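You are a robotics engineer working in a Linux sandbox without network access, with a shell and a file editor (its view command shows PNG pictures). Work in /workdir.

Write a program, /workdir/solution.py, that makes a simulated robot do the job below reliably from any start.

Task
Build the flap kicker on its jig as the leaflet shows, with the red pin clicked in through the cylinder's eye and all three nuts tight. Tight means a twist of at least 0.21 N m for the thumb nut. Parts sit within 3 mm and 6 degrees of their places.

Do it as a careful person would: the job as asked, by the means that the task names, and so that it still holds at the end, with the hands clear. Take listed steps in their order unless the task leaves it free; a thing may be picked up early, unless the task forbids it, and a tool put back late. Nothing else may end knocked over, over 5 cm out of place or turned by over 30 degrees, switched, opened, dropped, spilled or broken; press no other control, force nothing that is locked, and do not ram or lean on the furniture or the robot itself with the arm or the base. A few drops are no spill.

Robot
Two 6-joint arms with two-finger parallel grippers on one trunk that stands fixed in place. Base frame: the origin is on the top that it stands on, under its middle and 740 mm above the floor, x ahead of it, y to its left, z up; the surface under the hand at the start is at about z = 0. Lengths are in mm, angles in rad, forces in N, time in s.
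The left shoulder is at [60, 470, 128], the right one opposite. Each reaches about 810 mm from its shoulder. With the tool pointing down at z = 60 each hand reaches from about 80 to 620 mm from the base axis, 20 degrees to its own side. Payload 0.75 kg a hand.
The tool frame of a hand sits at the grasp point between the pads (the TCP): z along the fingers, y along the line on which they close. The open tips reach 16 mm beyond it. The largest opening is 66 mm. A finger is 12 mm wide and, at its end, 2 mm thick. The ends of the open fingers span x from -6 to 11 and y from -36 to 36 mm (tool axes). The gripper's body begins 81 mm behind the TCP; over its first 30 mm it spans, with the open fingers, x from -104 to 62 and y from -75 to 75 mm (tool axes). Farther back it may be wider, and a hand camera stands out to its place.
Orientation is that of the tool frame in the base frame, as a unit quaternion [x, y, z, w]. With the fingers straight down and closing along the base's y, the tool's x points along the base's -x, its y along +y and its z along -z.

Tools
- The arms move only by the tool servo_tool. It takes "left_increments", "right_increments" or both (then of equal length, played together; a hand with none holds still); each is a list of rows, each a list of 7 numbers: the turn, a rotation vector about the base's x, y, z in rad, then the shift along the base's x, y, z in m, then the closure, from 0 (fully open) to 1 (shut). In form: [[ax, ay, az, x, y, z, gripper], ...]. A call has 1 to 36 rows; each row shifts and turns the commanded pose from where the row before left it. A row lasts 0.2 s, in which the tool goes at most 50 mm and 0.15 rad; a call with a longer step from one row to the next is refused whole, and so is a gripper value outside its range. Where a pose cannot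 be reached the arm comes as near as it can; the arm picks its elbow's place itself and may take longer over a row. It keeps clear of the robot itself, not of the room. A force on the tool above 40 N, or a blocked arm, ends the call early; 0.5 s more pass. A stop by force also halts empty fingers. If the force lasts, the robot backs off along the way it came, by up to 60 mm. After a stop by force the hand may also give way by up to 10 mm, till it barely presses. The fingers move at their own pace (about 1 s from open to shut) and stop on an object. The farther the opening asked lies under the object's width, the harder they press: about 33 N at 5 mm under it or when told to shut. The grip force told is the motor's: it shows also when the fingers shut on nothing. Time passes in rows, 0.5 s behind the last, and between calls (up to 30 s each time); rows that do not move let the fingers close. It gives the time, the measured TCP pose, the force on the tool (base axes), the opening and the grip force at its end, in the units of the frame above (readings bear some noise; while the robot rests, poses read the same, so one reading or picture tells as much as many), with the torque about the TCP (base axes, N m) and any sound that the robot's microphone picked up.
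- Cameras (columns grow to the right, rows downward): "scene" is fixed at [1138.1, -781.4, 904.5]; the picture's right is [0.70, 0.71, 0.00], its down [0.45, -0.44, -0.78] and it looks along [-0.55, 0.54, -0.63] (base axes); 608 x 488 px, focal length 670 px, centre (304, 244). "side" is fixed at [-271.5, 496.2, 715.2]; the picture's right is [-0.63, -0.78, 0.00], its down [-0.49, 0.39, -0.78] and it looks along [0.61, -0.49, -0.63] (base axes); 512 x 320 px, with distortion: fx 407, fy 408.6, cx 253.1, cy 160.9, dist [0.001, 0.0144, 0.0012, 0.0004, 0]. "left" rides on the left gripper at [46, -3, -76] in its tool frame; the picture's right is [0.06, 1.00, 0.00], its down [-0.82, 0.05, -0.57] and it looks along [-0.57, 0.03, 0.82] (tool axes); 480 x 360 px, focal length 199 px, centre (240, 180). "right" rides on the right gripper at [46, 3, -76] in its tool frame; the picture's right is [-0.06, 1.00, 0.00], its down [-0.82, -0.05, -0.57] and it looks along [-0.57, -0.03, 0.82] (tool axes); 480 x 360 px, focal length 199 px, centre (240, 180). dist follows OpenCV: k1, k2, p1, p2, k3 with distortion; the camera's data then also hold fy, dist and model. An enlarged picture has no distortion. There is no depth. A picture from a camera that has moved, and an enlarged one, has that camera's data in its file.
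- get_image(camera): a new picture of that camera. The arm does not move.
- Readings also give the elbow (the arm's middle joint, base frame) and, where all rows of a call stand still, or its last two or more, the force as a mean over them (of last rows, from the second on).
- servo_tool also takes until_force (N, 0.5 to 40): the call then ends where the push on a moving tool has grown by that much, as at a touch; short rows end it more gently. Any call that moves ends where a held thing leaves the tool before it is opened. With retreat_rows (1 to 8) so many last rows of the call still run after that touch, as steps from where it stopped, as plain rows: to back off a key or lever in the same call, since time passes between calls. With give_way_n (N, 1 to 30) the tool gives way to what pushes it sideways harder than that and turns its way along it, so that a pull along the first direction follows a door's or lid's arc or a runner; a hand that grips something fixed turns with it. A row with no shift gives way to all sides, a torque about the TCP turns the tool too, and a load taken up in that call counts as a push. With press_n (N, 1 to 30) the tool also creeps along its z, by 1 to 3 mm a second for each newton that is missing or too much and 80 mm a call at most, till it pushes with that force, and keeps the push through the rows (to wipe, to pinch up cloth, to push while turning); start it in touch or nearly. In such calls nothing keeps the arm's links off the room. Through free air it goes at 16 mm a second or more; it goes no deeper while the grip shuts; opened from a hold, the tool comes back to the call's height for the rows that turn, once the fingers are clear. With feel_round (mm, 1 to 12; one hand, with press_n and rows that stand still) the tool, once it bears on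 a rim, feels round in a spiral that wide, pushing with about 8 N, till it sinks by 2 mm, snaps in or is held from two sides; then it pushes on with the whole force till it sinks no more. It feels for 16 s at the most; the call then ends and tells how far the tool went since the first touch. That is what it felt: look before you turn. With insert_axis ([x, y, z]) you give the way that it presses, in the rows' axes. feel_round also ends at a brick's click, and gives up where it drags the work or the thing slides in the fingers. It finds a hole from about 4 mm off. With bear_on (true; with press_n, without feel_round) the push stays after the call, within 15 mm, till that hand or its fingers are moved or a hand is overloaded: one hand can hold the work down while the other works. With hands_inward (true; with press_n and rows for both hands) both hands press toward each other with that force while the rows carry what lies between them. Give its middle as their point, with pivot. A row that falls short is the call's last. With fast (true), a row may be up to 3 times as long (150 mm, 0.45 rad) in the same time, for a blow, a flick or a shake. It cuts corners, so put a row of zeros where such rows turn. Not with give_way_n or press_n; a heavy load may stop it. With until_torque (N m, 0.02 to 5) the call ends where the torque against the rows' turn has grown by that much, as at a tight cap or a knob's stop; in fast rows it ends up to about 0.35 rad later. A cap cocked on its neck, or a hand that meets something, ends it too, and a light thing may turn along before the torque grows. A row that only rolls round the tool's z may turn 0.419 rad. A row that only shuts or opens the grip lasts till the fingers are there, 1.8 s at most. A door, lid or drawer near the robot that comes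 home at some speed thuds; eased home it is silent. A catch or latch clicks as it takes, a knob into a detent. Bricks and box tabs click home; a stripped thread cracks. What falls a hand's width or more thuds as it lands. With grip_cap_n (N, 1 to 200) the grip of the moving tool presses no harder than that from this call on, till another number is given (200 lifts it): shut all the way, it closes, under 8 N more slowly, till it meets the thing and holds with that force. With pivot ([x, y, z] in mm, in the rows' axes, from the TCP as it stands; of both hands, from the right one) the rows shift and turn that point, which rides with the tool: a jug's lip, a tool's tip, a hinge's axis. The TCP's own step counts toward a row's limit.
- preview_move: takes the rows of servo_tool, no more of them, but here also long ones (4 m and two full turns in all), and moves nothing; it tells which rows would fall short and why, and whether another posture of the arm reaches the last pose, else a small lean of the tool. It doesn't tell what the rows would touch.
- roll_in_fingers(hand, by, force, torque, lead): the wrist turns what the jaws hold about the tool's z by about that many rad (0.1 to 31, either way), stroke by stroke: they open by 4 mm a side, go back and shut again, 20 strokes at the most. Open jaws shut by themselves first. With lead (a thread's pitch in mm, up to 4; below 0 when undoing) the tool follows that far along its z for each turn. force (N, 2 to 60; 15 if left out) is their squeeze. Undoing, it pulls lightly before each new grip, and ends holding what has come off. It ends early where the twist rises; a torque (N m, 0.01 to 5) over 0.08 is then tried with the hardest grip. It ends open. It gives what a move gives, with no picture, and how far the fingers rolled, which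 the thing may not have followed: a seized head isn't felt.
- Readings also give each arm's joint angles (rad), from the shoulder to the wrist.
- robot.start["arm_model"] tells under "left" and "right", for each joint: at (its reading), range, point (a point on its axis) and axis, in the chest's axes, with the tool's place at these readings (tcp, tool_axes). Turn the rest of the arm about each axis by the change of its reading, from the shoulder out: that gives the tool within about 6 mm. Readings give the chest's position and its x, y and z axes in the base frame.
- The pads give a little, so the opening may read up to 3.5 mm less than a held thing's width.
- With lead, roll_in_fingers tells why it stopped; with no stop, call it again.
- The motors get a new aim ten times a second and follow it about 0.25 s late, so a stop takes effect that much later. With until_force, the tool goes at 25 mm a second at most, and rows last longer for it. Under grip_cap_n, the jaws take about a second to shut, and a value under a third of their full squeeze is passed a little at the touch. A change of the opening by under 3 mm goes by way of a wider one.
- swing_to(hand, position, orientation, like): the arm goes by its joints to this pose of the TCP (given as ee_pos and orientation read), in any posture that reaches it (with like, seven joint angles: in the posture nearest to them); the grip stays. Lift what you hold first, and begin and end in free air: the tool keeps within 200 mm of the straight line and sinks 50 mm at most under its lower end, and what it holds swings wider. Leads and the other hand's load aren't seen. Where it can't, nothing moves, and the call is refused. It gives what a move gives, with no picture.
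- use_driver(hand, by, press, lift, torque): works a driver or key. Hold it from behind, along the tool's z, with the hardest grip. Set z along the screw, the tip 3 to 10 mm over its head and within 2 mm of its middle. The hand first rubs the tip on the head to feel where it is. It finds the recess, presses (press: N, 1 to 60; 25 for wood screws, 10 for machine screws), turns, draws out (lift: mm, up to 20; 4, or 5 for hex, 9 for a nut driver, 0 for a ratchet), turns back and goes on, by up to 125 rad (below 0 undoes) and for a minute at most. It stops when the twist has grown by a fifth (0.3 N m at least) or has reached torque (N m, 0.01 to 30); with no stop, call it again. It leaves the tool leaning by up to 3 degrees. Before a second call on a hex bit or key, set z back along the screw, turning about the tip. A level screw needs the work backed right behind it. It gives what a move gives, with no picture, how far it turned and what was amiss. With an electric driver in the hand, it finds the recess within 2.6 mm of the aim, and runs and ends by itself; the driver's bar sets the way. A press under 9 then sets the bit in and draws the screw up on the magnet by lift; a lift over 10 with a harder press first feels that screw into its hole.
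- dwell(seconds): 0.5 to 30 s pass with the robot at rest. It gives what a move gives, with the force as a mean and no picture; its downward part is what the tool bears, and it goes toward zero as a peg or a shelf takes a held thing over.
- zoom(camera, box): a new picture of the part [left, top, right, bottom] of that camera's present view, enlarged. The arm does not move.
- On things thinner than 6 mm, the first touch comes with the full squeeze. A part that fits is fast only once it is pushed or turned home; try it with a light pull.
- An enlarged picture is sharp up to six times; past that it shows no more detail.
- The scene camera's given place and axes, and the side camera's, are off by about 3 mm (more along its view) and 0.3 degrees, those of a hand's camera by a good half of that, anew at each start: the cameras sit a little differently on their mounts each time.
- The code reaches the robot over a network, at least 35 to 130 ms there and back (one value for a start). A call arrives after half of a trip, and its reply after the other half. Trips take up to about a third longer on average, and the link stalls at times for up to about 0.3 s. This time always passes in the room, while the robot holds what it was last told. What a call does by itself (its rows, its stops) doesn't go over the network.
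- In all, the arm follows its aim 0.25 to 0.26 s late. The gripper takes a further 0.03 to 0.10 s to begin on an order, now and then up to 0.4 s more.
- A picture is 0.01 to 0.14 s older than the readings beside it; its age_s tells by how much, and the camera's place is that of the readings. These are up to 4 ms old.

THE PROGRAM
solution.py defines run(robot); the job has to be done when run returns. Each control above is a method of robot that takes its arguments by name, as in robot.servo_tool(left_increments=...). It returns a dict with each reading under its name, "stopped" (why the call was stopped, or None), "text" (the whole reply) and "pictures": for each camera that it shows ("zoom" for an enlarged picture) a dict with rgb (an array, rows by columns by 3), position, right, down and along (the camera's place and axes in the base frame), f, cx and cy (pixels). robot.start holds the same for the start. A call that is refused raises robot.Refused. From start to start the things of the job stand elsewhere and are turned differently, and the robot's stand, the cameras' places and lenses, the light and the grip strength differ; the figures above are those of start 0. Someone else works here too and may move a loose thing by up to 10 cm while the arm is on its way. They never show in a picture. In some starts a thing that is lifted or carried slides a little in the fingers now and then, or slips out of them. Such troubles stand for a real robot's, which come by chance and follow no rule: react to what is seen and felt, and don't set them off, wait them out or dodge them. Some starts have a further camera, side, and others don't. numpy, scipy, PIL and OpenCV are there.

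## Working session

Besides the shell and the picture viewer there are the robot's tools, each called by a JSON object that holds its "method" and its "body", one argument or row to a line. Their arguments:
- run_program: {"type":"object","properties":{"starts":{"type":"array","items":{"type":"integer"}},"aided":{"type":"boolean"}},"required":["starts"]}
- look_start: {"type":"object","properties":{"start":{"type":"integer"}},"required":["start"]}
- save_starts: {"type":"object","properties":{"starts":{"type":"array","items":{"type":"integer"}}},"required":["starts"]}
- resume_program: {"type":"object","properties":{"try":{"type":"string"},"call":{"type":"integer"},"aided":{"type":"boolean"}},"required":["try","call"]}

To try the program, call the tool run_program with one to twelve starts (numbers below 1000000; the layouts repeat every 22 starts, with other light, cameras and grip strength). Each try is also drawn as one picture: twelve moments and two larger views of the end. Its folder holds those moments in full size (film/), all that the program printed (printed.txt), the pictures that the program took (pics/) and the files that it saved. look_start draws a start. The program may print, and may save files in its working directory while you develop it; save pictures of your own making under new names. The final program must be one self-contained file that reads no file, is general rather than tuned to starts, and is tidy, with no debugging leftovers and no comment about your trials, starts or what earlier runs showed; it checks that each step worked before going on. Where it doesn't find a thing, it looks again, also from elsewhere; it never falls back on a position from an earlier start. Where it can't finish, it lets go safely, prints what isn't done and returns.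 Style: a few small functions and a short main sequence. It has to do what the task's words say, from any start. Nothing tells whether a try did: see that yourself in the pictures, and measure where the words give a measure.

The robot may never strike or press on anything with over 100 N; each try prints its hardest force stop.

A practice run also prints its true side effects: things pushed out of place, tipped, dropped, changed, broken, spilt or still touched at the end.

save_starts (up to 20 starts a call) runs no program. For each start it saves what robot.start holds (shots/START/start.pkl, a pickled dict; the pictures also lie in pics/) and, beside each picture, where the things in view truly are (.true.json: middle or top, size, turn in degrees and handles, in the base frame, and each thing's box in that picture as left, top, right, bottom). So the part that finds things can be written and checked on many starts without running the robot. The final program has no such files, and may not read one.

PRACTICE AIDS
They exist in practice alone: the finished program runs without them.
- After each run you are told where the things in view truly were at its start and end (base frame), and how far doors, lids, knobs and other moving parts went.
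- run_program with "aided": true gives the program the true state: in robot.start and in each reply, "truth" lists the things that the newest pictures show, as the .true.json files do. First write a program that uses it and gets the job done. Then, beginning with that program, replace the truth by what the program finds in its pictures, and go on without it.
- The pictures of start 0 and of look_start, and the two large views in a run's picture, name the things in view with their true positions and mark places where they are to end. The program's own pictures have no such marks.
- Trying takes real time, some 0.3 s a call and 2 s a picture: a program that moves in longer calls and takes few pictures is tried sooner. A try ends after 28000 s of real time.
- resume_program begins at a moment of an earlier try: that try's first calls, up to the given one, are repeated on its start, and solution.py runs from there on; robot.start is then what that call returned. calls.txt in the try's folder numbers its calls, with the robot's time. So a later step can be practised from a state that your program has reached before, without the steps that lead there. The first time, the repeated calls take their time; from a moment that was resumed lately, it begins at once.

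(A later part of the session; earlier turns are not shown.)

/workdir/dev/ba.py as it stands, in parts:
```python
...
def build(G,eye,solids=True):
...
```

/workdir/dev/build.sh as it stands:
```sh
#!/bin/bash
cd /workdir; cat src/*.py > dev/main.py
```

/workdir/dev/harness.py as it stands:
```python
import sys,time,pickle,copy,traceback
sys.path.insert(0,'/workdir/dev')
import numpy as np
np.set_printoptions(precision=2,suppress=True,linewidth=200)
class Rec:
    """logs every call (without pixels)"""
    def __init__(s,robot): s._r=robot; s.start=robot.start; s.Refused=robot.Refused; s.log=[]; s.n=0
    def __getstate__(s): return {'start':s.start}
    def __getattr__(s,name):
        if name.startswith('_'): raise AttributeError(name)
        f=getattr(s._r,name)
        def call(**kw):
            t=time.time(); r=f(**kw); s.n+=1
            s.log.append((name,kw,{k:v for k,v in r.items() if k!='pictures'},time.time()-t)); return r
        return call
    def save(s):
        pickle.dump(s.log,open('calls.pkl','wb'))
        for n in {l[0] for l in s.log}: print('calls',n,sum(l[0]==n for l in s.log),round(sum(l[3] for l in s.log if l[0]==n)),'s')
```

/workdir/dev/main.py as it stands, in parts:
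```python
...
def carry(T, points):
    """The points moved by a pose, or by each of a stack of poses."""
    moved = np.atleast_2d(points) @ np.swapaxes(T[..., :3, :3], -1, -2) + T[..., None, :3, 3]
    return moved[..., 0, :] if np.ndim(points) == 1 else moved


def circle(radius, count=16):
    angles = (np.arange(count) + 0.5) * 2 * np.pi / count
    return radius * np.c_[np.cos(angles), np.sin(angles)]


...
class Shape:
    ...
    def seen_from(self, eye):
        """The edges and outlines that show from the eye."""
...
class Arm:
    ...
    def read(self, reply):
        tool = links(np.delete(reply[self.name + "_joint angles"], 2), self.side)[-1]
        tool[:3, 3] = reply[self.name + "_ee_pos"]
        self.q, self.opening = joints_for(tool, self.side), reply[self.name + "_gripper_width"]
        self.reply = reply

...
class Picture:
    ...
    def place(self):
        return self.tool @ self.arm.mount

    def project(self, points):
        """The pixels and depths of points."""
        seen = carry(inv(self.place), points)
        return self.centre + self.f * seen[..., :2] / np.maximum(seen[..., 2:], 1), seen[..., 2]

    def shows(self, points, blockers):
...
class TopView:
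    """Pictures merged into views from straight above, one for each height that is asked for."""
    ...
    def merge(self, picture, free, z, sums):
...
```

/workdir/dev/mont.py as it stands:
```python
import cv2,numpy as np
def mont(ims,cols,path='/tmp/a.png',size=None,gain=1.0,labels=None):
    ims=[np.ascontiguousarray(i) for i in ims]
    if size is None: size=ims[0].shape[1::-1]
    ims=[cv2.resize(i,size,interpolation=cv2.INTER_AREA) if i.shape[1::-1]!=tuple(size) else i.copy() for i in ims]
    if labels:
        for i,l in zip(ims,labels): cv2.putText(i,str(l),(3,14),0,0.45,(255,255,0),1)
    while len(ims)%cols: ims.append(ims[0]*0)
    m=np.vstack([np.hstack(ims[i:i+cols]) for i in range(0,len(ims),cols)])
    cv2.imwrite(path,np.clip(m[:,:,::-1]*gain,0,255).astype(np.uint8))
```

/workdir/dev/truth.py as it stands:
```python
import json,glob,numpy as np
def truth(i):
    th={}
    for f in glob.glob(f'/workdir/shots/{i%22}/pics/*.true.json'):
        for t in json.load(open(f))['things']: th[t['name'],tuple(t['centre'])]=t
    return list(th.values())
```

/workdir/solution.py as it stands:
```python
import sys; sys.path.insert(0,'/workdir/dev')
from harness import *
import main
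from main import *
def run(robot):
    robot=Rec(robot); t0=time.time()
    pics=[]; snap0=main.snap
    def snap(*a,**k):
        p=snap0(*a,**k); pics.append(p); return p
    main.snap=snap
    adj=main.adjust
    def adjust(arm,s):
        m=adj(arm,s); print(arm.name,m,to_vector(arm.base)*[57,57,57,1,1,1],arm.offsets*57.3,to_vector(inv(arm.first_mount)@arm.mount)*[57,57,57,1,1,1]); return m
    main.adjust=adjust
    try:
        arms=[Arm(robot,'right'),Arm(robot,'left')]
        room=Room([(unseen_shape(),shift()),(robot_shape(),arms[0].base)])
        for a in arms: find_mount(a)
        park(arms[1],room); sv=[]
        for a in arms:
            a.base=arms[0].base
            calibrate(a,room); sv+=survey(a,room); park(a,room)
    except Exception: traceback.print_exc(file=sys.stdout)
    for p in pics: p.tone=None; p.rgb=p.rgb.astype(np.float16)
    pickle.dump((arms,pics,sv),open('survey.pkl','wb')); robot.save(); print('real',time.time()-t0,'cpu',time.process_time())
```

{"method": "run_program", "body": {
  "starts": [0,1,3,18]
}}

```text
start 0: the program ran to its end; ended at 143 s after 49 calls; force stops 0; side effects: none; picture: runs/011_start0/film.png
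truly, at the start (base frame, mm): spacer sleeve middle [448.0, -145.0, 13.0], turned 173.0 degrees; spacer sleeve middle [135.0, -118.0, 13.0], turned -51.0 degrees; pivot bush middle [495.0, -140.0, 20.0], turned 172.0 degrees; flap finger middle [128.0, -6.0, 13.0], turned -96.0 degrees; nose roller middle [146.0, -204.0, 12.0], turned 41.0 degrees; air cylinder middle [514.0, -401.0, 18.0], turned 169.0 degrees; cheek plate middle [291.0, 195.0, 22.0], turned 4.0 degrees; lock pin middle [502.0, 240.0, 7.0], turned -80.0 degrees; thumb nut middle [511.0, 24.0, 9.0], turned 174.0 degrees; thumb nut middle [398.0, 325.0, 9.0], turned -69.0 degrees; thumb nut middle [315.0, 300.0, 9.0], turned -60.0 degrees; plywood rest middle [290.0, 198.0, 9.0], turned -86.0 degrees; pin block middle [250.0, 335.0, 17.0], turned -90.0 degrees; leaflet middle [681.0, -7.0, 133.0], turned -89.0 degrees
truly, at the end (base frame, mm): spacer sleeve middle [448.0, -145.0, 13.0], turned 173.0 degrees; spacer sleeve middle [135.0, -118.0, 13.0], turned -51.0 degrees; pivot bush middle [495.0, -140.0, 20.0], turned 172.0 degrees; flap finger middle [128.0, -6.0, 13.0], turned -96.0 degrees; nose roller middle [146.0, -204.0, 12.0], turned 41.0 degrees; air cylinder middle [514.0, -401.0, 18.0], turned 169.0 degrees; cheek plate middle [291.0, 195.0, 22.0], turned 4.0 degrees; lock pin middle [502.0, 240.0, 7.0], turned -80.0 degrees; thumb nut middle [511.0, 24.0, 9.0], turned 174.0 degrees; thumb nut middle [398.0, 325.0, 9.0], turned -69.0 degrees; thumb nut middle [315.0, 300.0, 9.0], turned -60.0 degrees; pin block middle [250.0, 335.0, 17.0], turned -90.0 degrees; plywood rest middle [290.0, 198.0, 9.0], turned -86.0 degrees
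right [0.17] [  -0.     -0.01    1.49 -262.21   39.1     0.21] [ 0.   -0.27 -0.2   1.75 -2.45 -0.01] [-0.    0.    0.    0.02  0.02 -0.1 ]
right [0.45] [  -0.02    0.      2.05 -267.62   48.32    0.4 ] [ 0.   -0.28 -0.31  2.62 -0.13 -0.2 ] [-0.03 -0.01 -0.02  0.1   0.   -0.16]
right [1.57 1.16] [  -0.03    0.08   -1.   -256.87   51.09    0.49] [ 0.   -0.14 -0.38  2.51 -1.98 -2.27] [ 0.08  0.07  0.04  0.05 -0.09 -0.25]
right [1.48 1.29 0.93] [  -0.05    0.07   -1.06 -256.62   50.89    0.36] [ 0.   -0.13 -0.47  2.53 -1.97 -2.37] [ 0.09  0.07  0.04 -0.01  0.07 -0.15]
right [1.07 1.55 1.27 1.15] [  -0.02    0.14   -0.84 -257.18   49.78    0.76] [ 0.   -0.03 -0.5   2.43 -1.93 -2.15] [ 0.11  0.04  0.04 -0.29  0.47 -0.28]
left [0.14] [   0.      0.      1.65 -251.49   34.45   -0.12] [ 0.    0.15  0.11 -2.91  1.34 -0.84] [-0.01 -0.    0.    0.02 -0.03  0.05]
left [0.19] [  -0.01   -0.      0.78 -254.5    45.81   -0.14] [ 0.    0.11  0.09 -3.67 -0.1  -0.02] [ 0.02 -0.01 -0.01  0.04  0.    0.06]
left [1.32 1.13] [  -0.      0.09   -1.86 -261.88   48.1    -0.2 ] [ 0.    0.23  0.12 -4.2   1.71  2.25] [-0.14  0.08  0.06 -0.31 -0.24  0.08]
left [2.1  2.98 1.25] [   0.01    0.06   -0.95 -260.21   46.55   -0.83] [ 0.    0.25 -0.21 -3.84  1.39  1.3 ] [-0.08 -0.05 -0.02 -0.43 -0.04  0.59]
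left [1.83 3.61 1.02 1.67] [  -0.02    0.07   -0.86 -259.93   46.36   -0.92] [ 0.    0.24 -0.2  -3.82  1.36  1.19] [-0.03 -0.03 -0.   -0.47  0.1   0.46]
calls servo_tool 29 117 s
calls zoom 20 24 s
real 153.632821559906 cpu 13.788459357

start 1: the program ran to its end; ended at 117 s after 38 calls; force stops 0; side effects: none; picture: runs/011_start1/film.png
truly, at the start (base frame, mm): spacer sleeve middle [237.0, -518.0, 13.0], turned -155.0 degrees; spacer sleeve middle [277.0, -392.0, 13.0], turned -18.0 degrees; pivot bush middle [102.0, -145.0, 20.0], turned -73.0 degrees; flap finger middle [416.0, -137.0, 13.0], turned -3.0 degrees; nose roller middle [162.0, -242.0, 12.0], turned -23.0 degrees; air cylinder middle [379.0, -374.0, 18.0], turned 67.0 degrees; cheek plate middle [307.0, 147.0, 22.0], turned -13.0 degrees; lock pin middle [419.0, 314.0, 7.0], turned 158.0 degrees; thumb nut middle [527.0, 226.0, 9.0], turned -133.0 degrees; thumb nut middle [123.0, -14.0, 9.0], turned 49.0 degrees; thumb nut middle [9.0, 292.0, 9.0], turned 20.0 degrees; plywood rest middle [307.0, 150.0, 9.0], turned -103.0 degrees; pin block middle [200.0, 285.0, 17.0], turned -90.0 degrees; leaflet middle [604.0, -31.0, 133.0], turned -88.0 degrees
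truly, at the end (base frame, mm): spacer sleeve middle [237.0, -518.0, 13.0], turned -155.0 degrees; spacer sleeve middle [277.0, -392.0, 13.0], turned -18.0 degrees; pivot bush middle [102.0, -145.0, 20.0], turned -73.0 degrees; flap finger middle [416.0, -137.0, 13.0], turned -3.0 degrees; nose roller middle [162.0, -242.0, 12.0], turned -23.0 degrees; air cylinder middle [379.0, -374.0, 18.0], turned 67.0 degrees; cheek plate middle [307.0, 147.0, 22.0], turned -13.0 degrees; lock pin middle [419.0, 314.0, 7.0], turned 158.0 degrees; thumb nut middle [527.0, 226.0, 9.0], turned -133.0 degrees; thumb nut middle [123.0, -14.0, 9.0], turned 49.0 degrees; thumb nut middle [9.0, 292.0, 9.0], turned 20.0 degrees; plywood rest middle [307.0, 150.0, 9.0], turned -103.0 degrees
 1.55] [-0.1  -0.03 -0.01 -0.01  0.18  0.05]
right [0.53 0.75 1.05] [  -0.07   -0.04    0.54 -205.32  101.23   -0.36] [ 0.    0.25 -0.28 -2.09  1.92  1.59] [-0.05 -0.   -0.01  0.15  0.24  0.25]
right [0.5  0.63 1.2  0.34] [  -0.07   -0.04    0.57 -205.35  101.12   -0.32] [ 0.    0.26 -0.29 -2.08  1.92  1.6 ] [-0.07 -0.01 -0.    0.07  0.17  0.27]
left [0.19] [  -0.01    0.01   -0.05 -208.27  102.19   -0.14] [ 0.    0.14  0.08  1.66 -1.21  0.55] [ 0.01 -0.   -0.01  0.02 -0.03  0.06]
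left [0.14] [  -0.      0.      0.12 -208.09   98.69   -0.18] [ 0.    0.19  0.16  1.96 -0.1   0.51] [ 0.    0.    0.   -0.05 -0.    0.07]
left [1.15 0.93] [   0.04   -0.06    1.36 -203.69   98.46    0.38] [ 0.    0.32  0.    2.41 -1.15 -0.5 ] [ 0.09 -0.09 -0.01 -0.92  0.28 -0.06]
left [0.98 0.93 1.63] [   0.03   -0.12    1.27 -204.     98.91    0.32] [ 0.    0.39 -0.04  2.4  -1.16 -0.43] [ 0.08 -0.09 -0.   -1.12  0.26 -0.07]
left [1.13 0.73 1.91 3.45] [   0.07   -0.23    1.23 -203.44   99.01    0.58] [-0.    0.37  0.1   2.51 -1.3  -0.4 ] [ 0.17 -0.03  0.03 -1.01  0.37 -0.16]
Traceback (most recent call last):
  File "solution.py", line 22, in run
    calibrate(a,room); sv+=survey(a,room); park(a,room)
                           ~~~~~~^^^^^^^^
  File "/workdir/dev/main.py", line 826, in survey
    travel(arm, viewpoint(arm, middle, 450, room, askew), room)
    ~~~~~~^^^^^^^^^^^^^^^^^^^^^^^^^^^^^^^^^^^^^^^^^^^^^^^^^^^^^
  File "/workdir/dev/main.py", line 695, in travel
    arm.go(*min(routes)[2])
    ~~~~~~^^^^^^^^^^^^^^^^^
  File "/workdir/dev/main.py", line 393, in go
    self.follow(np.stack([np.interp(np.cumsum(pace) / pace.sum() * done[-1], done, q) for q in dense.T], 1))
    ~~~~~~~~~~~^^^^^^^^^^^^^^^^^^^^^^^^^^^^^^^^^^^^^^^^^^^^^^^^^^^^^^^^^^^^^^^^^^^^^^^^^^^^^^^^^^^^^^^^^^^^^
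  File "/workdir/dev/main.py", line 381, in follow
    self.send(aims + [aim])
    ~~~~~~~~~^^^^^^^^^^^^^^
  File "/workdir/dev/main.py", line 366, in send
    reply = self.robot.servo_tool(**{self.name + "_increments": np.array(rows).tolist()}, **options)
  File "/workdir/dev/harness.py", line 13, in call
    t=time.time(); r=f(**kw); s.n+=1
                     ~^^^^^^
Refused: row 3 steps farther than a row can; nothing moved
calls servo_tool 22 97 s
calls zoom 15 16 s
real 128.51056575775146 cpu 12.96833963

start 3: the program ran to its end; ended at 29 s after 9 calls; force stops 0; side effects: none; picture: runs/011_start3/film.png
truly, at the start (base frame, mm): spacer sleeve middle [146.0, 21.0, 13.0], turned -172.0 degrees; spacer sleeve middle [58.0, -276.0, 13.0], turned 93.0 degrees; pivot bush middle [181.0, -73.0, 20.0], turned 18.0 degrees; flap finger middle [142.0, 105.0, 13.0], turned -104.0 degrees; nose roller middle [181.0, -288.0, 12.0], turned -143.0 degrees; air cylinder middle [373.0, -212.0, 18.0], turned -90.0 degrees; cheek plate middle [386.0, 273.0, 22.0], turned 0.0 degrees; lock pin middle [319.0, 444.0, 7.0], turned 152.0 degrees; thumb nut middle [107.0, 189.0, 9.0], turned -151.0 degrees; thumb nut middle [206.0, 178.0, 9.0], turned -29.0 degrees; thumb nut middle [483.0, 142.0, 9.0], turned 161.0 degrees; plywood rest middle [386.0, 276.0, 9.0], turned -90.0 degrees; leaflet middle [651.0, -22.0, 133.0], turned -83.0 degrees; pin block middle [250.0, 435.0, 17.0], turned -90.0 degrees
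truly, at the end (base frame, mm): spacer sleeve middle [146.0, 21.0, 13.0], turned -172.0 degrees; spacer sleeve middle [58.0, -276.0, 13.0], turned 93.0 degrees; pivot bush middle [181.0, -73.0, 20.0], turned 18.0 degrees; flap finger middle [142.0, 105.0, 13.0], turned -104.0 degrees; nose roller middle [181.0, -288.0, 12.0], turned -143.0 degrees; air cylinder middle [373.0, -212.0, 18.0], turned -90.0 degrees; cheek plate middle [386.0, 273.0, 22.0], turned 0.0 degrees; lock pin middle [319.0, 444.0, 7.0], turned 152.0 degrees; thumb nut middle [107.0, 189.0, 9.0], turned -151.0 degrees; thumb nut middle [206.0, 178.0, 9.0], turned -29.0 degrees; thumb nut middle [483.0, 142.0, 9.0], turned 161.0 degrees; pin block middle [250.0, 435.0, 17.0], turned -90.0 degrees; plywood rest middle [386.0, 276.0, 9.0], turned -90.0 degrees
right [0.08] [  -0.     -0.     -0.2  -259.02  -39.9     0.01] [ 0.   -0.01 -0.01 -2.42  0.33 -0.79] [-0.01  0.   -0.    0.    0.   -0.  ]
right [0.26] [   0.01   -0.      0.65 -263.97  -47.52   -0.19] [ 0.    0.17  0.14 -2.71  0.06 -0.08] [ 0.02  0.01  0.01 -0.05  0.    0.08]
right [1.02 1.28] [  -0.04   -0.11    0.61 -262.96  -44.84    0.33] [ 0.   -0.07  0.49 -2.61 -0.03 -0.06] [ 0.02  0.01  0.03 -0.39  0.68  0.08]
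Traceback (most recent call last):
  File "solution.py", line 22, in run
    calibrate(a,room); sv+=survey(a,room); park(a,room)
    ~~~~~~~~~^^^^^^^^
  File "/workdir/dev/main.py", line 780, in calibrate
    travel(arm, viewpoint(arm, JIG_MIDDLE, 330, room, sameness), room)
    ~~~~~~^^^^^^^^^^^^^^^^^^^^^^^^^^^^^^^^^^^^^^^^^^^^^^^^^^^^^^^^^^^^
  File "/workdir/dev/main.py", line 695, in travel
    arm.go(*min(routes)[2])
    ~~~~~~^^^^^^^^^^^^^^^^^
  File "/workdir/dev/main.py", line 393, in go
    self.follow(np.stack([np.interp(np.cumsum(pace) / pace.sum() * done[-1], done, q) for q in dense.T], 1))
    ~~~~~~~~~~~^^^^^^^^^^^^^^^^^^^^^^^^^^^^^^^^^^^^^^^^^^^^^^^^^^^^^^^^^^^^^^^^^^^^^^^^^^^^^^^^^^^^^^^^^^^^^
  File "/workdir/dev/main.py", line 381, in follow
    self.send(aims + [aim])
    ~~~~~~~~~^^^^^^^^^^^^^^
  File "/workdir/dev/main.py", line 371, in send
    raise Trouble(f"the {self.name} arm was stopped: {reply['stopped']}")
main.Trouble: the right arm was stopped: stopped in row 10 (right hand): the arm was blocked; the commanded pose is now the measured one
calls servo_tool 6 25 s
calls zoom 3 3 s
real 34.38503646850586 cpu 6.561316454

start 18: the program ran to its end; ended at 156 s after 49 calls; force stops 0; side effects: none; picture: runs/011_start18/film.png
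truly, at the start (base frame, mm): spacer sleeve middle [127.0, -133.0, 13.0], turned -154.0 degrees; spacer sleeve middle [481.0, -482.0, 13.0], turned 9.0 degrees; pivot bush middle [193.0, -304.0, 20.0], turned -26.0 degrees; flap finger middle [259.0, -491.0, 13.0], turned -37.0 degrees; nose roller middle [455.0, -391.0, 12.0], turned -36.0 degrees; air cylinder middle [361.0, -422.0, 18.0], turned -80.0 degrees; cheek plate middle [302.0, 106.0, 22.0], turned 2.0 degrees; lock pin middle [429.0, 310.0, 7.0], turned -160.0 degrees; thumb nut middle [366.0, 323.0, 9.0], turned -2.0 degrees; thumb nut middle [545.0, 268.0, 9.0], turned 176.0 degrees; thumb nut middle [364.0, 202.0, 9.0], turned -95.0 degrees; plywood rest middle [302.0, 109.0, 9.0], turned -88.0 degrees; pin block middle [250.0, 235.0, 17.0], turned -90.0 degrees; leaflet middle [629.0, -202.0, 133.0], turned -88.0 degrees
truly, at the end (base frame, mm): spacer sleeve middle [127.0, -133.0, 13.0], turned -154.0 degrees; spacer sleeve middle [481.0, -482.0, 13.0], turned 9.0 degrees; pivot bush middle [193.0, -304.0, 20.0], turned -26.0 degrees; flap finger middle [259.0, -491.0, 13.0], turned -37.0 degrees; nose roller middle [455.0, -391.0, 12.0], turned -36.0 degrees; air cylinder middle [361.0, -422.0, 18.0], turned -80.0 degrees; cheek plate middle [302.0, 106.0, 22.0], turned 2.0 degrees; lock pin middle [429.0, 310.0, 7.0], turned -160.0 degrees; thumb nut middle [366.0, 323.0, 9.0], turned -2.0 degrees; thumb nut middle [545.0, 268.0, 9.0], turned 176.0 degrees; thumb nut middle [364.0, 202.0, 9.0], turned -95.0 degrees; pin block middle [250.0, 235.0, 17.0], turned -90.0 degrees; plywood rest middle [302.0, 109.0, 9.0], turned -88.0 degrees
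right [0.08] [  -0.      0.     -0.7  -246.97  151.47    0.03] [0.   0.   0.01 0.79 1.66 0.67] [-0.   -0.01 -0.    0.    0.   -0.02]
right [0.2] [  -0.02    0.     -2.19 -236.05  150.27    0.2 ] [ 0.   -0.08 -0.17  0.6  -0.13  0.09] [-0.01 -0.01 -0.01  0.05 -0.   -0.09]
right [0.88 0.62] [   0.02    0.07    0.2  -250.42  149.51   -0.48] [ 0.   -0.18 -0.27  0.37  1.84  1.53] [-0.07 -0.15 -0.07 -0.27 -0.02  0.11]
right [1.03 0.8  0.72] [   0.01    0.14    0.09 -250.62  149.21   -0.76] [-0.   -0.02 -0.41  0.39  1.88  1.43] [-0.04 -0.09 -0.05 -0.09 -0.43  0.23]
right [0.97 0.83 1.11 0.89] [   0.      0.14   -0.09 -250.11  150.01   -0.52] [-0.   -0.04 -0.43  0.42  1.89  1.29] [ 0.03 -0.17 -0.11  0.05 -0.14  0.8 ]
left [0.07] [   0.     -0.      2.03 -252.45  141.55    0.05] [ 0.   -0.05 -0.03 -0.19  0.48 -0.13] [-0.    0.    0.   -0.01  0.01 -0.02]
left [0.05] [  -0.     -0.      1.35 -255.38  148.88    0.07] [ 0.   -0.11 -0.08 -1.14 -0.74  0.52] [ 0.   -0.   -0.   -0.02 -0.   -0.03]
left [0.5  0.39] [  -0.01    0.04   -0.59 -256.91  149.53    0.16] [ 0.   -0.13  0.05 -1.52  0.63  2.08] [ 0.03  0.03  0.01  0.03 -0.06 -0.1 ]
left [1.05 0.37 0.72] [   0.      0.06   -0.58 -257.47  150.17    0.15] [ 0.   -0.03 -0.08 -1.55  0.67  2.12] [ 0.03  0.    0.01 -0.24 -0.13 -0.04]
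left [1.05 0.43 0.85 0.42] [  -0.01    0.06   -0.63 -257.32  150.3     0.13] [ 0.   -0.04 -0.08 -1.55  0.68  2.14] [-0.   -0.01 -0.01 -0.12 -0.2  -0.08]
calls servo_tool 29 131 s
calls zoom 20 21 s
real 166.43467354774475 cpu 14.667532419
```

```bash
cd /workdir; cat > /tmp/a.py <<'E'
import sys; sys.path.insert(0,'/workdir/dev')
from harness import *
from main import *
L=pickle.load(open('runs/011_start3/calls.pkl','rb'))
for n,kw,r,dt in L:
    if n=='servo_tool':
        h=list(kw)[0].split('_')[0]; rows=np.array(kw[h+'_increments']); print(h,len(rows),r['t'],round(dt,1),np.array(r[h+'_joint angles']),r[h+'_ee_pos'],r[h+'_contact_force'])
print(rows*[1,1,1,1e3,1e3,1e3,1]); print(r['text'])
L=pickle.load(open('runs/011_start0/calls.pkl','rb'))
t=0
for n,kw,r,dt in L:
    if n=='servo_tool':
        h=list(kw)[0].split('_')[0]; rows=np.array(kw[h+'_increments']); print(h,len(rows),round(r['t']-t,1),round(dt,1),np.array(r[h+'_joint angles']),r[h+'_ee_pos'],r[h+'_contact_force']); t=r['t']
E
python3 /tmp/a.py
```

```text
left 12 5.4 4.2 [ 0.09 -0.55  0.    1.99  0.01  1.61 -0.01] [268.0, 448.6, 255.2] [3.7, -1.5, 3.7]
right 11 8.2 3.1 [0.91 0.04 0.   1.07 0.2  1.71 1.53] [275.7, -129.7, 374.7] [4.5, 6.0, 5.9]
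right 36 17.0 7.7 [ 1.49  0.01  0.    1.7  -0.58  1.22 -1.55] [196.0, -74.4, 220.3] [0.7, 5.6, 1.5]
right 14 20.3 3.2 [ 1.68  0.    0.    1.91 -0.84  1.05 -2.44] [147.0, -61.6, 185.8] [-1.3, 6.7, -0.1]
right 27 25.5 3.9 [ 1.42  0.58  0.    0.21 -0.46  2.1  -2.05] [204.4, -21.9, 377.3] [-0.1, -1.1, -0.3]
right 10 29.1 3.4 [ 1.27  0.62  0.    0.06 -0.21  2.17 -1.97] [229.1, -33.1, 379.5] [-0.9, -3.8, -9.6]
[[  0.04   0.02   0.     3.09  -4.53   8.22   0.  ]
 [  0.07   0.05  -0.     6.75  -6.92  -0.69   0.  ]
 [  0.1    0.07  -0.02   6.79 -12.12  -1.2    0.  ]
 [  0.08   0.06  -0.03   4.05 -12.87  -4.94   0.  ]
 [ -0.    -0.    -0.02  -1.21  -8.44 -35.65   0.  ]
 [  0.     0.01  -0.02  -4.55 -12.05 -34.26   0.  ]
 [  0.     0.01  -0.02  -6.22 -15.57 -32.32   0.  ]
 [  0.     0.    -0.01  -3.66  -8.92 -15.35   0.  ]
 [  0.     0.    -0.    -1.56  -3.76  -5.98   0.  ]
 [  0.     0.    -0.     0.     0.     0.     0.  ]]
t: 29.1
left_ee_pos: [266.8, 449.3, 253.5]
left_orientation: [0.051, 0.998, -0.007, 0.043]
left_contact_force: [0.3, -0.4, 0.4]
left_ft_torque: [-0.02, 0.04, -0.01]
left_gripper_width: 66.1
left_grasp_force: 0.0
left_joint angles: [0.089, -0.553, 0.0, 1.997, 0.01, 1.611, -0.012]
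left_elbow: [-46.9, 479.3, 413.3]
right_ee_pos: [229.1, -33.1, 379.5]
right_orientation: [0.987, -0.021, 0.119, -0.108]
right_contact_force: [-0.9, -3.8, -9.6]
right_ft_torque: [-0.09, 0.03, 0.0]
right_gripper_width: 65.7
right_grasp_force: 0.0
right_joint angles: [1.272, 0.623, 0.0, 0.063, -0.206, 2.169, -1.967]
right_elbow: [126.1, -255.5, 334.6]
right joints allow a turn about the tool's z of: [4.887, -1.047]
chest position: [0.1, 0.1, 128.0]
chest axes: [[1.0, 0.0, 0.0], [0.0, 1.0, 0.0], [0.0, 0.0, 1.0]]
stops so far: 1
stopped in row 10 (right hand): the arm was blocked; the commanded pose is now the measured one
left 13 5.5 4.4 [ 0.08 -0.55  0.    1.99  0.02  1.61 -0.02] [267.9, 449.9, 256.0] [3.6, -1.1, 3.3]
right 15 3.6 3.5 [0.84 0.17 0.   0.88 0.25 1.82 2.02] [302.3, -123.8, 376.9] [-1.2, -1.0, -5.2]
right 36 8.9 6.6 [ 1.43 -0.14  0.    1.37 -0.43  1.64 -1.41] [191.7, -138.8, 360.1] [1.2, 5.3, 5.3]
right 23 5.2 4.6 [ 1.72 -0.27  0.    2.23 -0.92  1.12 -2.38] [157.1, -157.7, 185.9] [0.7, 1.4, 3.1]
right 24 5.8 4.2 [ 1.45  0.79  0.    0.39 -0.64  2.1  -1.18] [219.7, 6.8, 245.2] [-1.5, -9.5, -2.7]
right 13 3.8 3.1 [ 1.19 -0.27  0.    1.92 -0.21  1.1  -1.92] [224.8, -157.8, 228.9] [1.4, 6.4, 3.1]
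right 36 8.6 5.2 [ 0.37 -0.25  0.    2.2   0.8   1.09  0.59] [296.3, -243.5, 174.0] [1.8, 1.1, 1.8]
right 4 1.4 1.7 [ 0.33 -0.25  0.    2.21  0.85  1.1   0.71] [303.1, -247.8, 176.5] [1.3, 1.1, 2.5]
right 13 4.5 3.9 [ 1.11 -0.35  0.    1.49  0.2   1.95  1.23] [131.1, -242.7, 358.9] [0.0, -1.0, -4.2]
right 9 2.5 1.5 [ 0.81 -0.    0.    1.14  0.1   1.93  0.88] [284.9, -205.5, 355.9] [-5.6, -4.3, -7.7]
right 33 7.4 5.7 [ 0.71  0.16  0.    1.01 -0.13  1.67 -2.46] [411.9, -203.5, 341.1] [-6.3, -3.8, -5.1]
right 32 7.3 5.3 [ 0.12  0.02  0.    1.13 -0.04  1.84  0.14] [428.3, -432.9, 354.2] [6.2, 1.2, 3.6]
right 8 2.3 1.9 [ 0.1  -0.35  0.    1.44 -0.05  2.08  0.13] [272.9, -456.4, 368.9] [2.9, 1.9, 4.7]
right 7 2.2 1.6 [ 0.09 -0.56  0.    2.01  0.01  1.59 -0.01] [267.2, -448.3, 250.1] [3.0, 1.9, 3.4]
left 15 3.7 3.2 [1.   0.21 0.   0.84 0.15 1.75 1.63] [277.9, 79.5, 373.1] [-5.3, 8.9, -9.6]
left 36 8.5 7.3 [ 1.52  0.05  0.    1.65 -0.57  1.22 -1.52] [181.7, 54.9, 222.6] [0.6, -8.4, 1.3]
left 14 3.4 3.5 [ 1.7  -0.01  0.    1.91 -0.83  1.04 -2.45] [136.6, 59.2, 188.0] [-0.7, -7.3, -0.7]
left 27 5.0 4.6 [ 1.44  0.57  0.    0.24 -0.42  2.09 -1.99] [192.7, 17.6, 373.1] [-0.5, 0.7, -0.5]
left 36 8.6 7.0 [ 0.38 -0.4   0.    2.19  0.74  1.06  1.13] [293.8, 249.5, 215.9] [5.5, -2.5, 1.8]
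left 4 1.4 1.7 [ 0.32 -0.44  0.    2.25  0.75  1.03  1.26] [294.8, 267.8, 208.5] [5.5, -2.6, 1.3]
left 36 8.6 7.9 [ 1.22 -0.36  0.    2.17  0.03  0.56 -1.52] [188.8, 112.3, 212.0] [-0.1, 1.3, 2.6]
left 11 2.8 3.3 [ 1.39 -0.32  0.    2.17 -0.03  0.43 -2.32] [135.6, 75.2, 216.1] [-0.4, 3.7, -0.2]
left 36 9.0 6.5 [ 1.07 -0.04  0.    1.14  0.77  1.93  0.99] [97.0, 131.6, 414.7] [-3.9, 4.7, -7.1]
left 3 1.1 1.7 [ 1.06 -0.04  0.    1.12  0.8   1.95  1.07] [96.4, 136.2, 420.3] [-3.6, 6.2, -7.8]
left 10 2.8 2.2 [ 0.8  -0.03  0.    1.18  0.12  1.96  0.59] [275.6, 216.6, 353.6] [-1.6, 0.7, 0.2]
left 31 7.0 5.6 [ 0.71  0.06  0.    1.14 -0.01  1.4  -2.55] [410.7, 172.6, 363.3] [-5.7, 4.0, -6.1]
left 33 7.4 6.0 [0.09 0.33 0.   0.59 0.01 2.14 0.09] [465.8, 431.3, 377.7] [-12.0, 1.2, -9.5]
left 10 2.8 2.1 [ 0.   -0.49  0.    1.7   0.06  1.93  0.02] [252.8, 458.5, 327.0] [4.2, -0.8, 4.5]
left 6 1.9 1.5 [ 0.06 -0.67  0.    2.07  0.02  1.64 -0.06] [237.3, 455.2, 253.3] [4.0, -0.6, 3.6]
```

View /workdir/runs/011_start3/film.png

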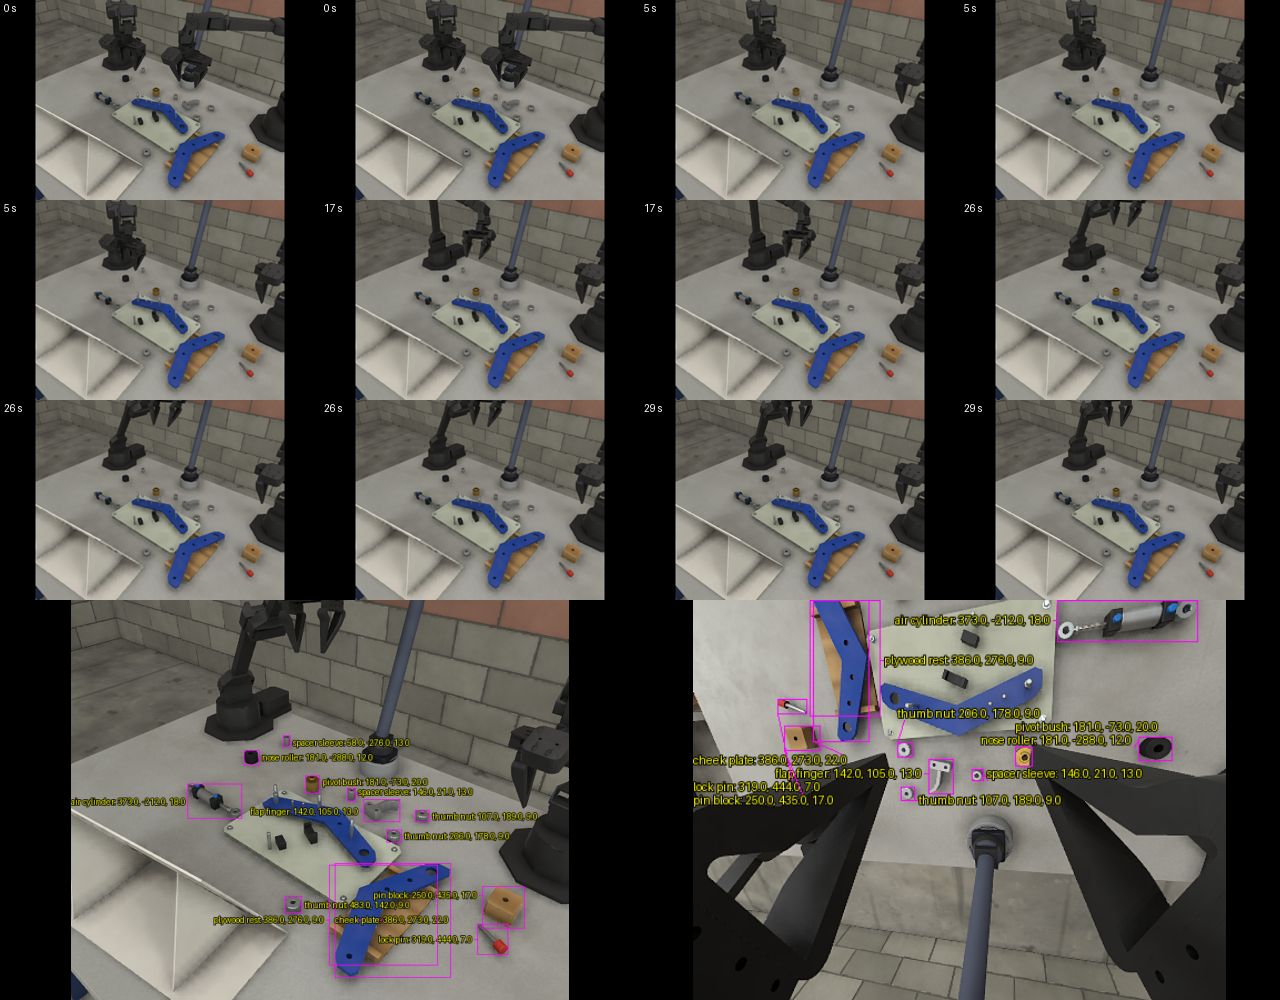

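```bash
cd /workdir
cat > dev/load.py <<'E'
import sys; sys.path.insert(0,'/workdir/dev')
from harness import *
import main
from main import *
from mont import mont
from truth import truth
def thaw(pics):
    for p in pics:
        if p.tone is None: p.rgb=p.rgb.astype(np.float32); p.tone=16*np.sqrt(p.rgb)
def load(run,name='survey.pkl'):
    arms,pics,sv=pickle.load(open(f'/workdir/runs/{run}/{name}','rb')); thaw(pics); return arms,pics,sv
def draw(p,items,k=1,blockers=None):
    im=cv2.resize(np.clip(p.rgb,0,255).astype(np.uint8),None,fx=k,fy=k,interpolation=cv2.INTER_CUBIC)
    for n,(shape,T) in enumerate(items):
        e=shape.seen_from(carry(inv(T),p.place[:3,3])); P=carry(T,e[:,:3]); P=P[p.shows(P,[(p.gripper,p.tool)] if blockers is None else blockers)]
        for u in p.project(P)[0]: cv2.circle(im,(int((u[0]*k-.5)*16),int((u[1]*k-.5)*16)),10,[(255,0,0),(0,255,0),(255,255,0),(255,0,255)][n%4],-1,cv2.LINE_AA,4)
    return im
def mosaic(v,z):
    sums=np.zeros(v.xy.shape[:2]+(6,),np.float32)
    for p,f in v.pictures: v.merge(p,f,z,sums)
    m=sums/(sums[...,5:]+1e-4)
    return np.clip(m[::-1,::-1,2:5]*140,0,255).astype(np.uint8),np.clip(np.hypot(m[::-1,::-1,0],m[::-1,::-1,1])*255,0,255).astype(np.uint8)
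E
cat > /tmp/a.py <<'E'
exec(open('/workdir/dev/load.py').read())
ims=[]
for run in ('011_start0','011_start18'):
    arms,pics,sv=load(run); b=arms[0].base[:2,3]
    v=TopView(sv,b+(-60,-640),b+(720,640)); t=time.time(); a,e=mosaic(v,24); print(time.time()-t,[round(p.f) for p in sv]); ims+=[a,np.dstack([e]*3)]
mont(ims,2)
E
OMP_NUM_THREADS=1 python3 /tmp/a.py
```

```text
0.4105343818664551 [450, 418, 458, 384, 411, 458, 433, 467, 411, 391]
0.22634267807006836 [426, 418, 458, 384, 418, 441, 418, 458, 378, 418]
```

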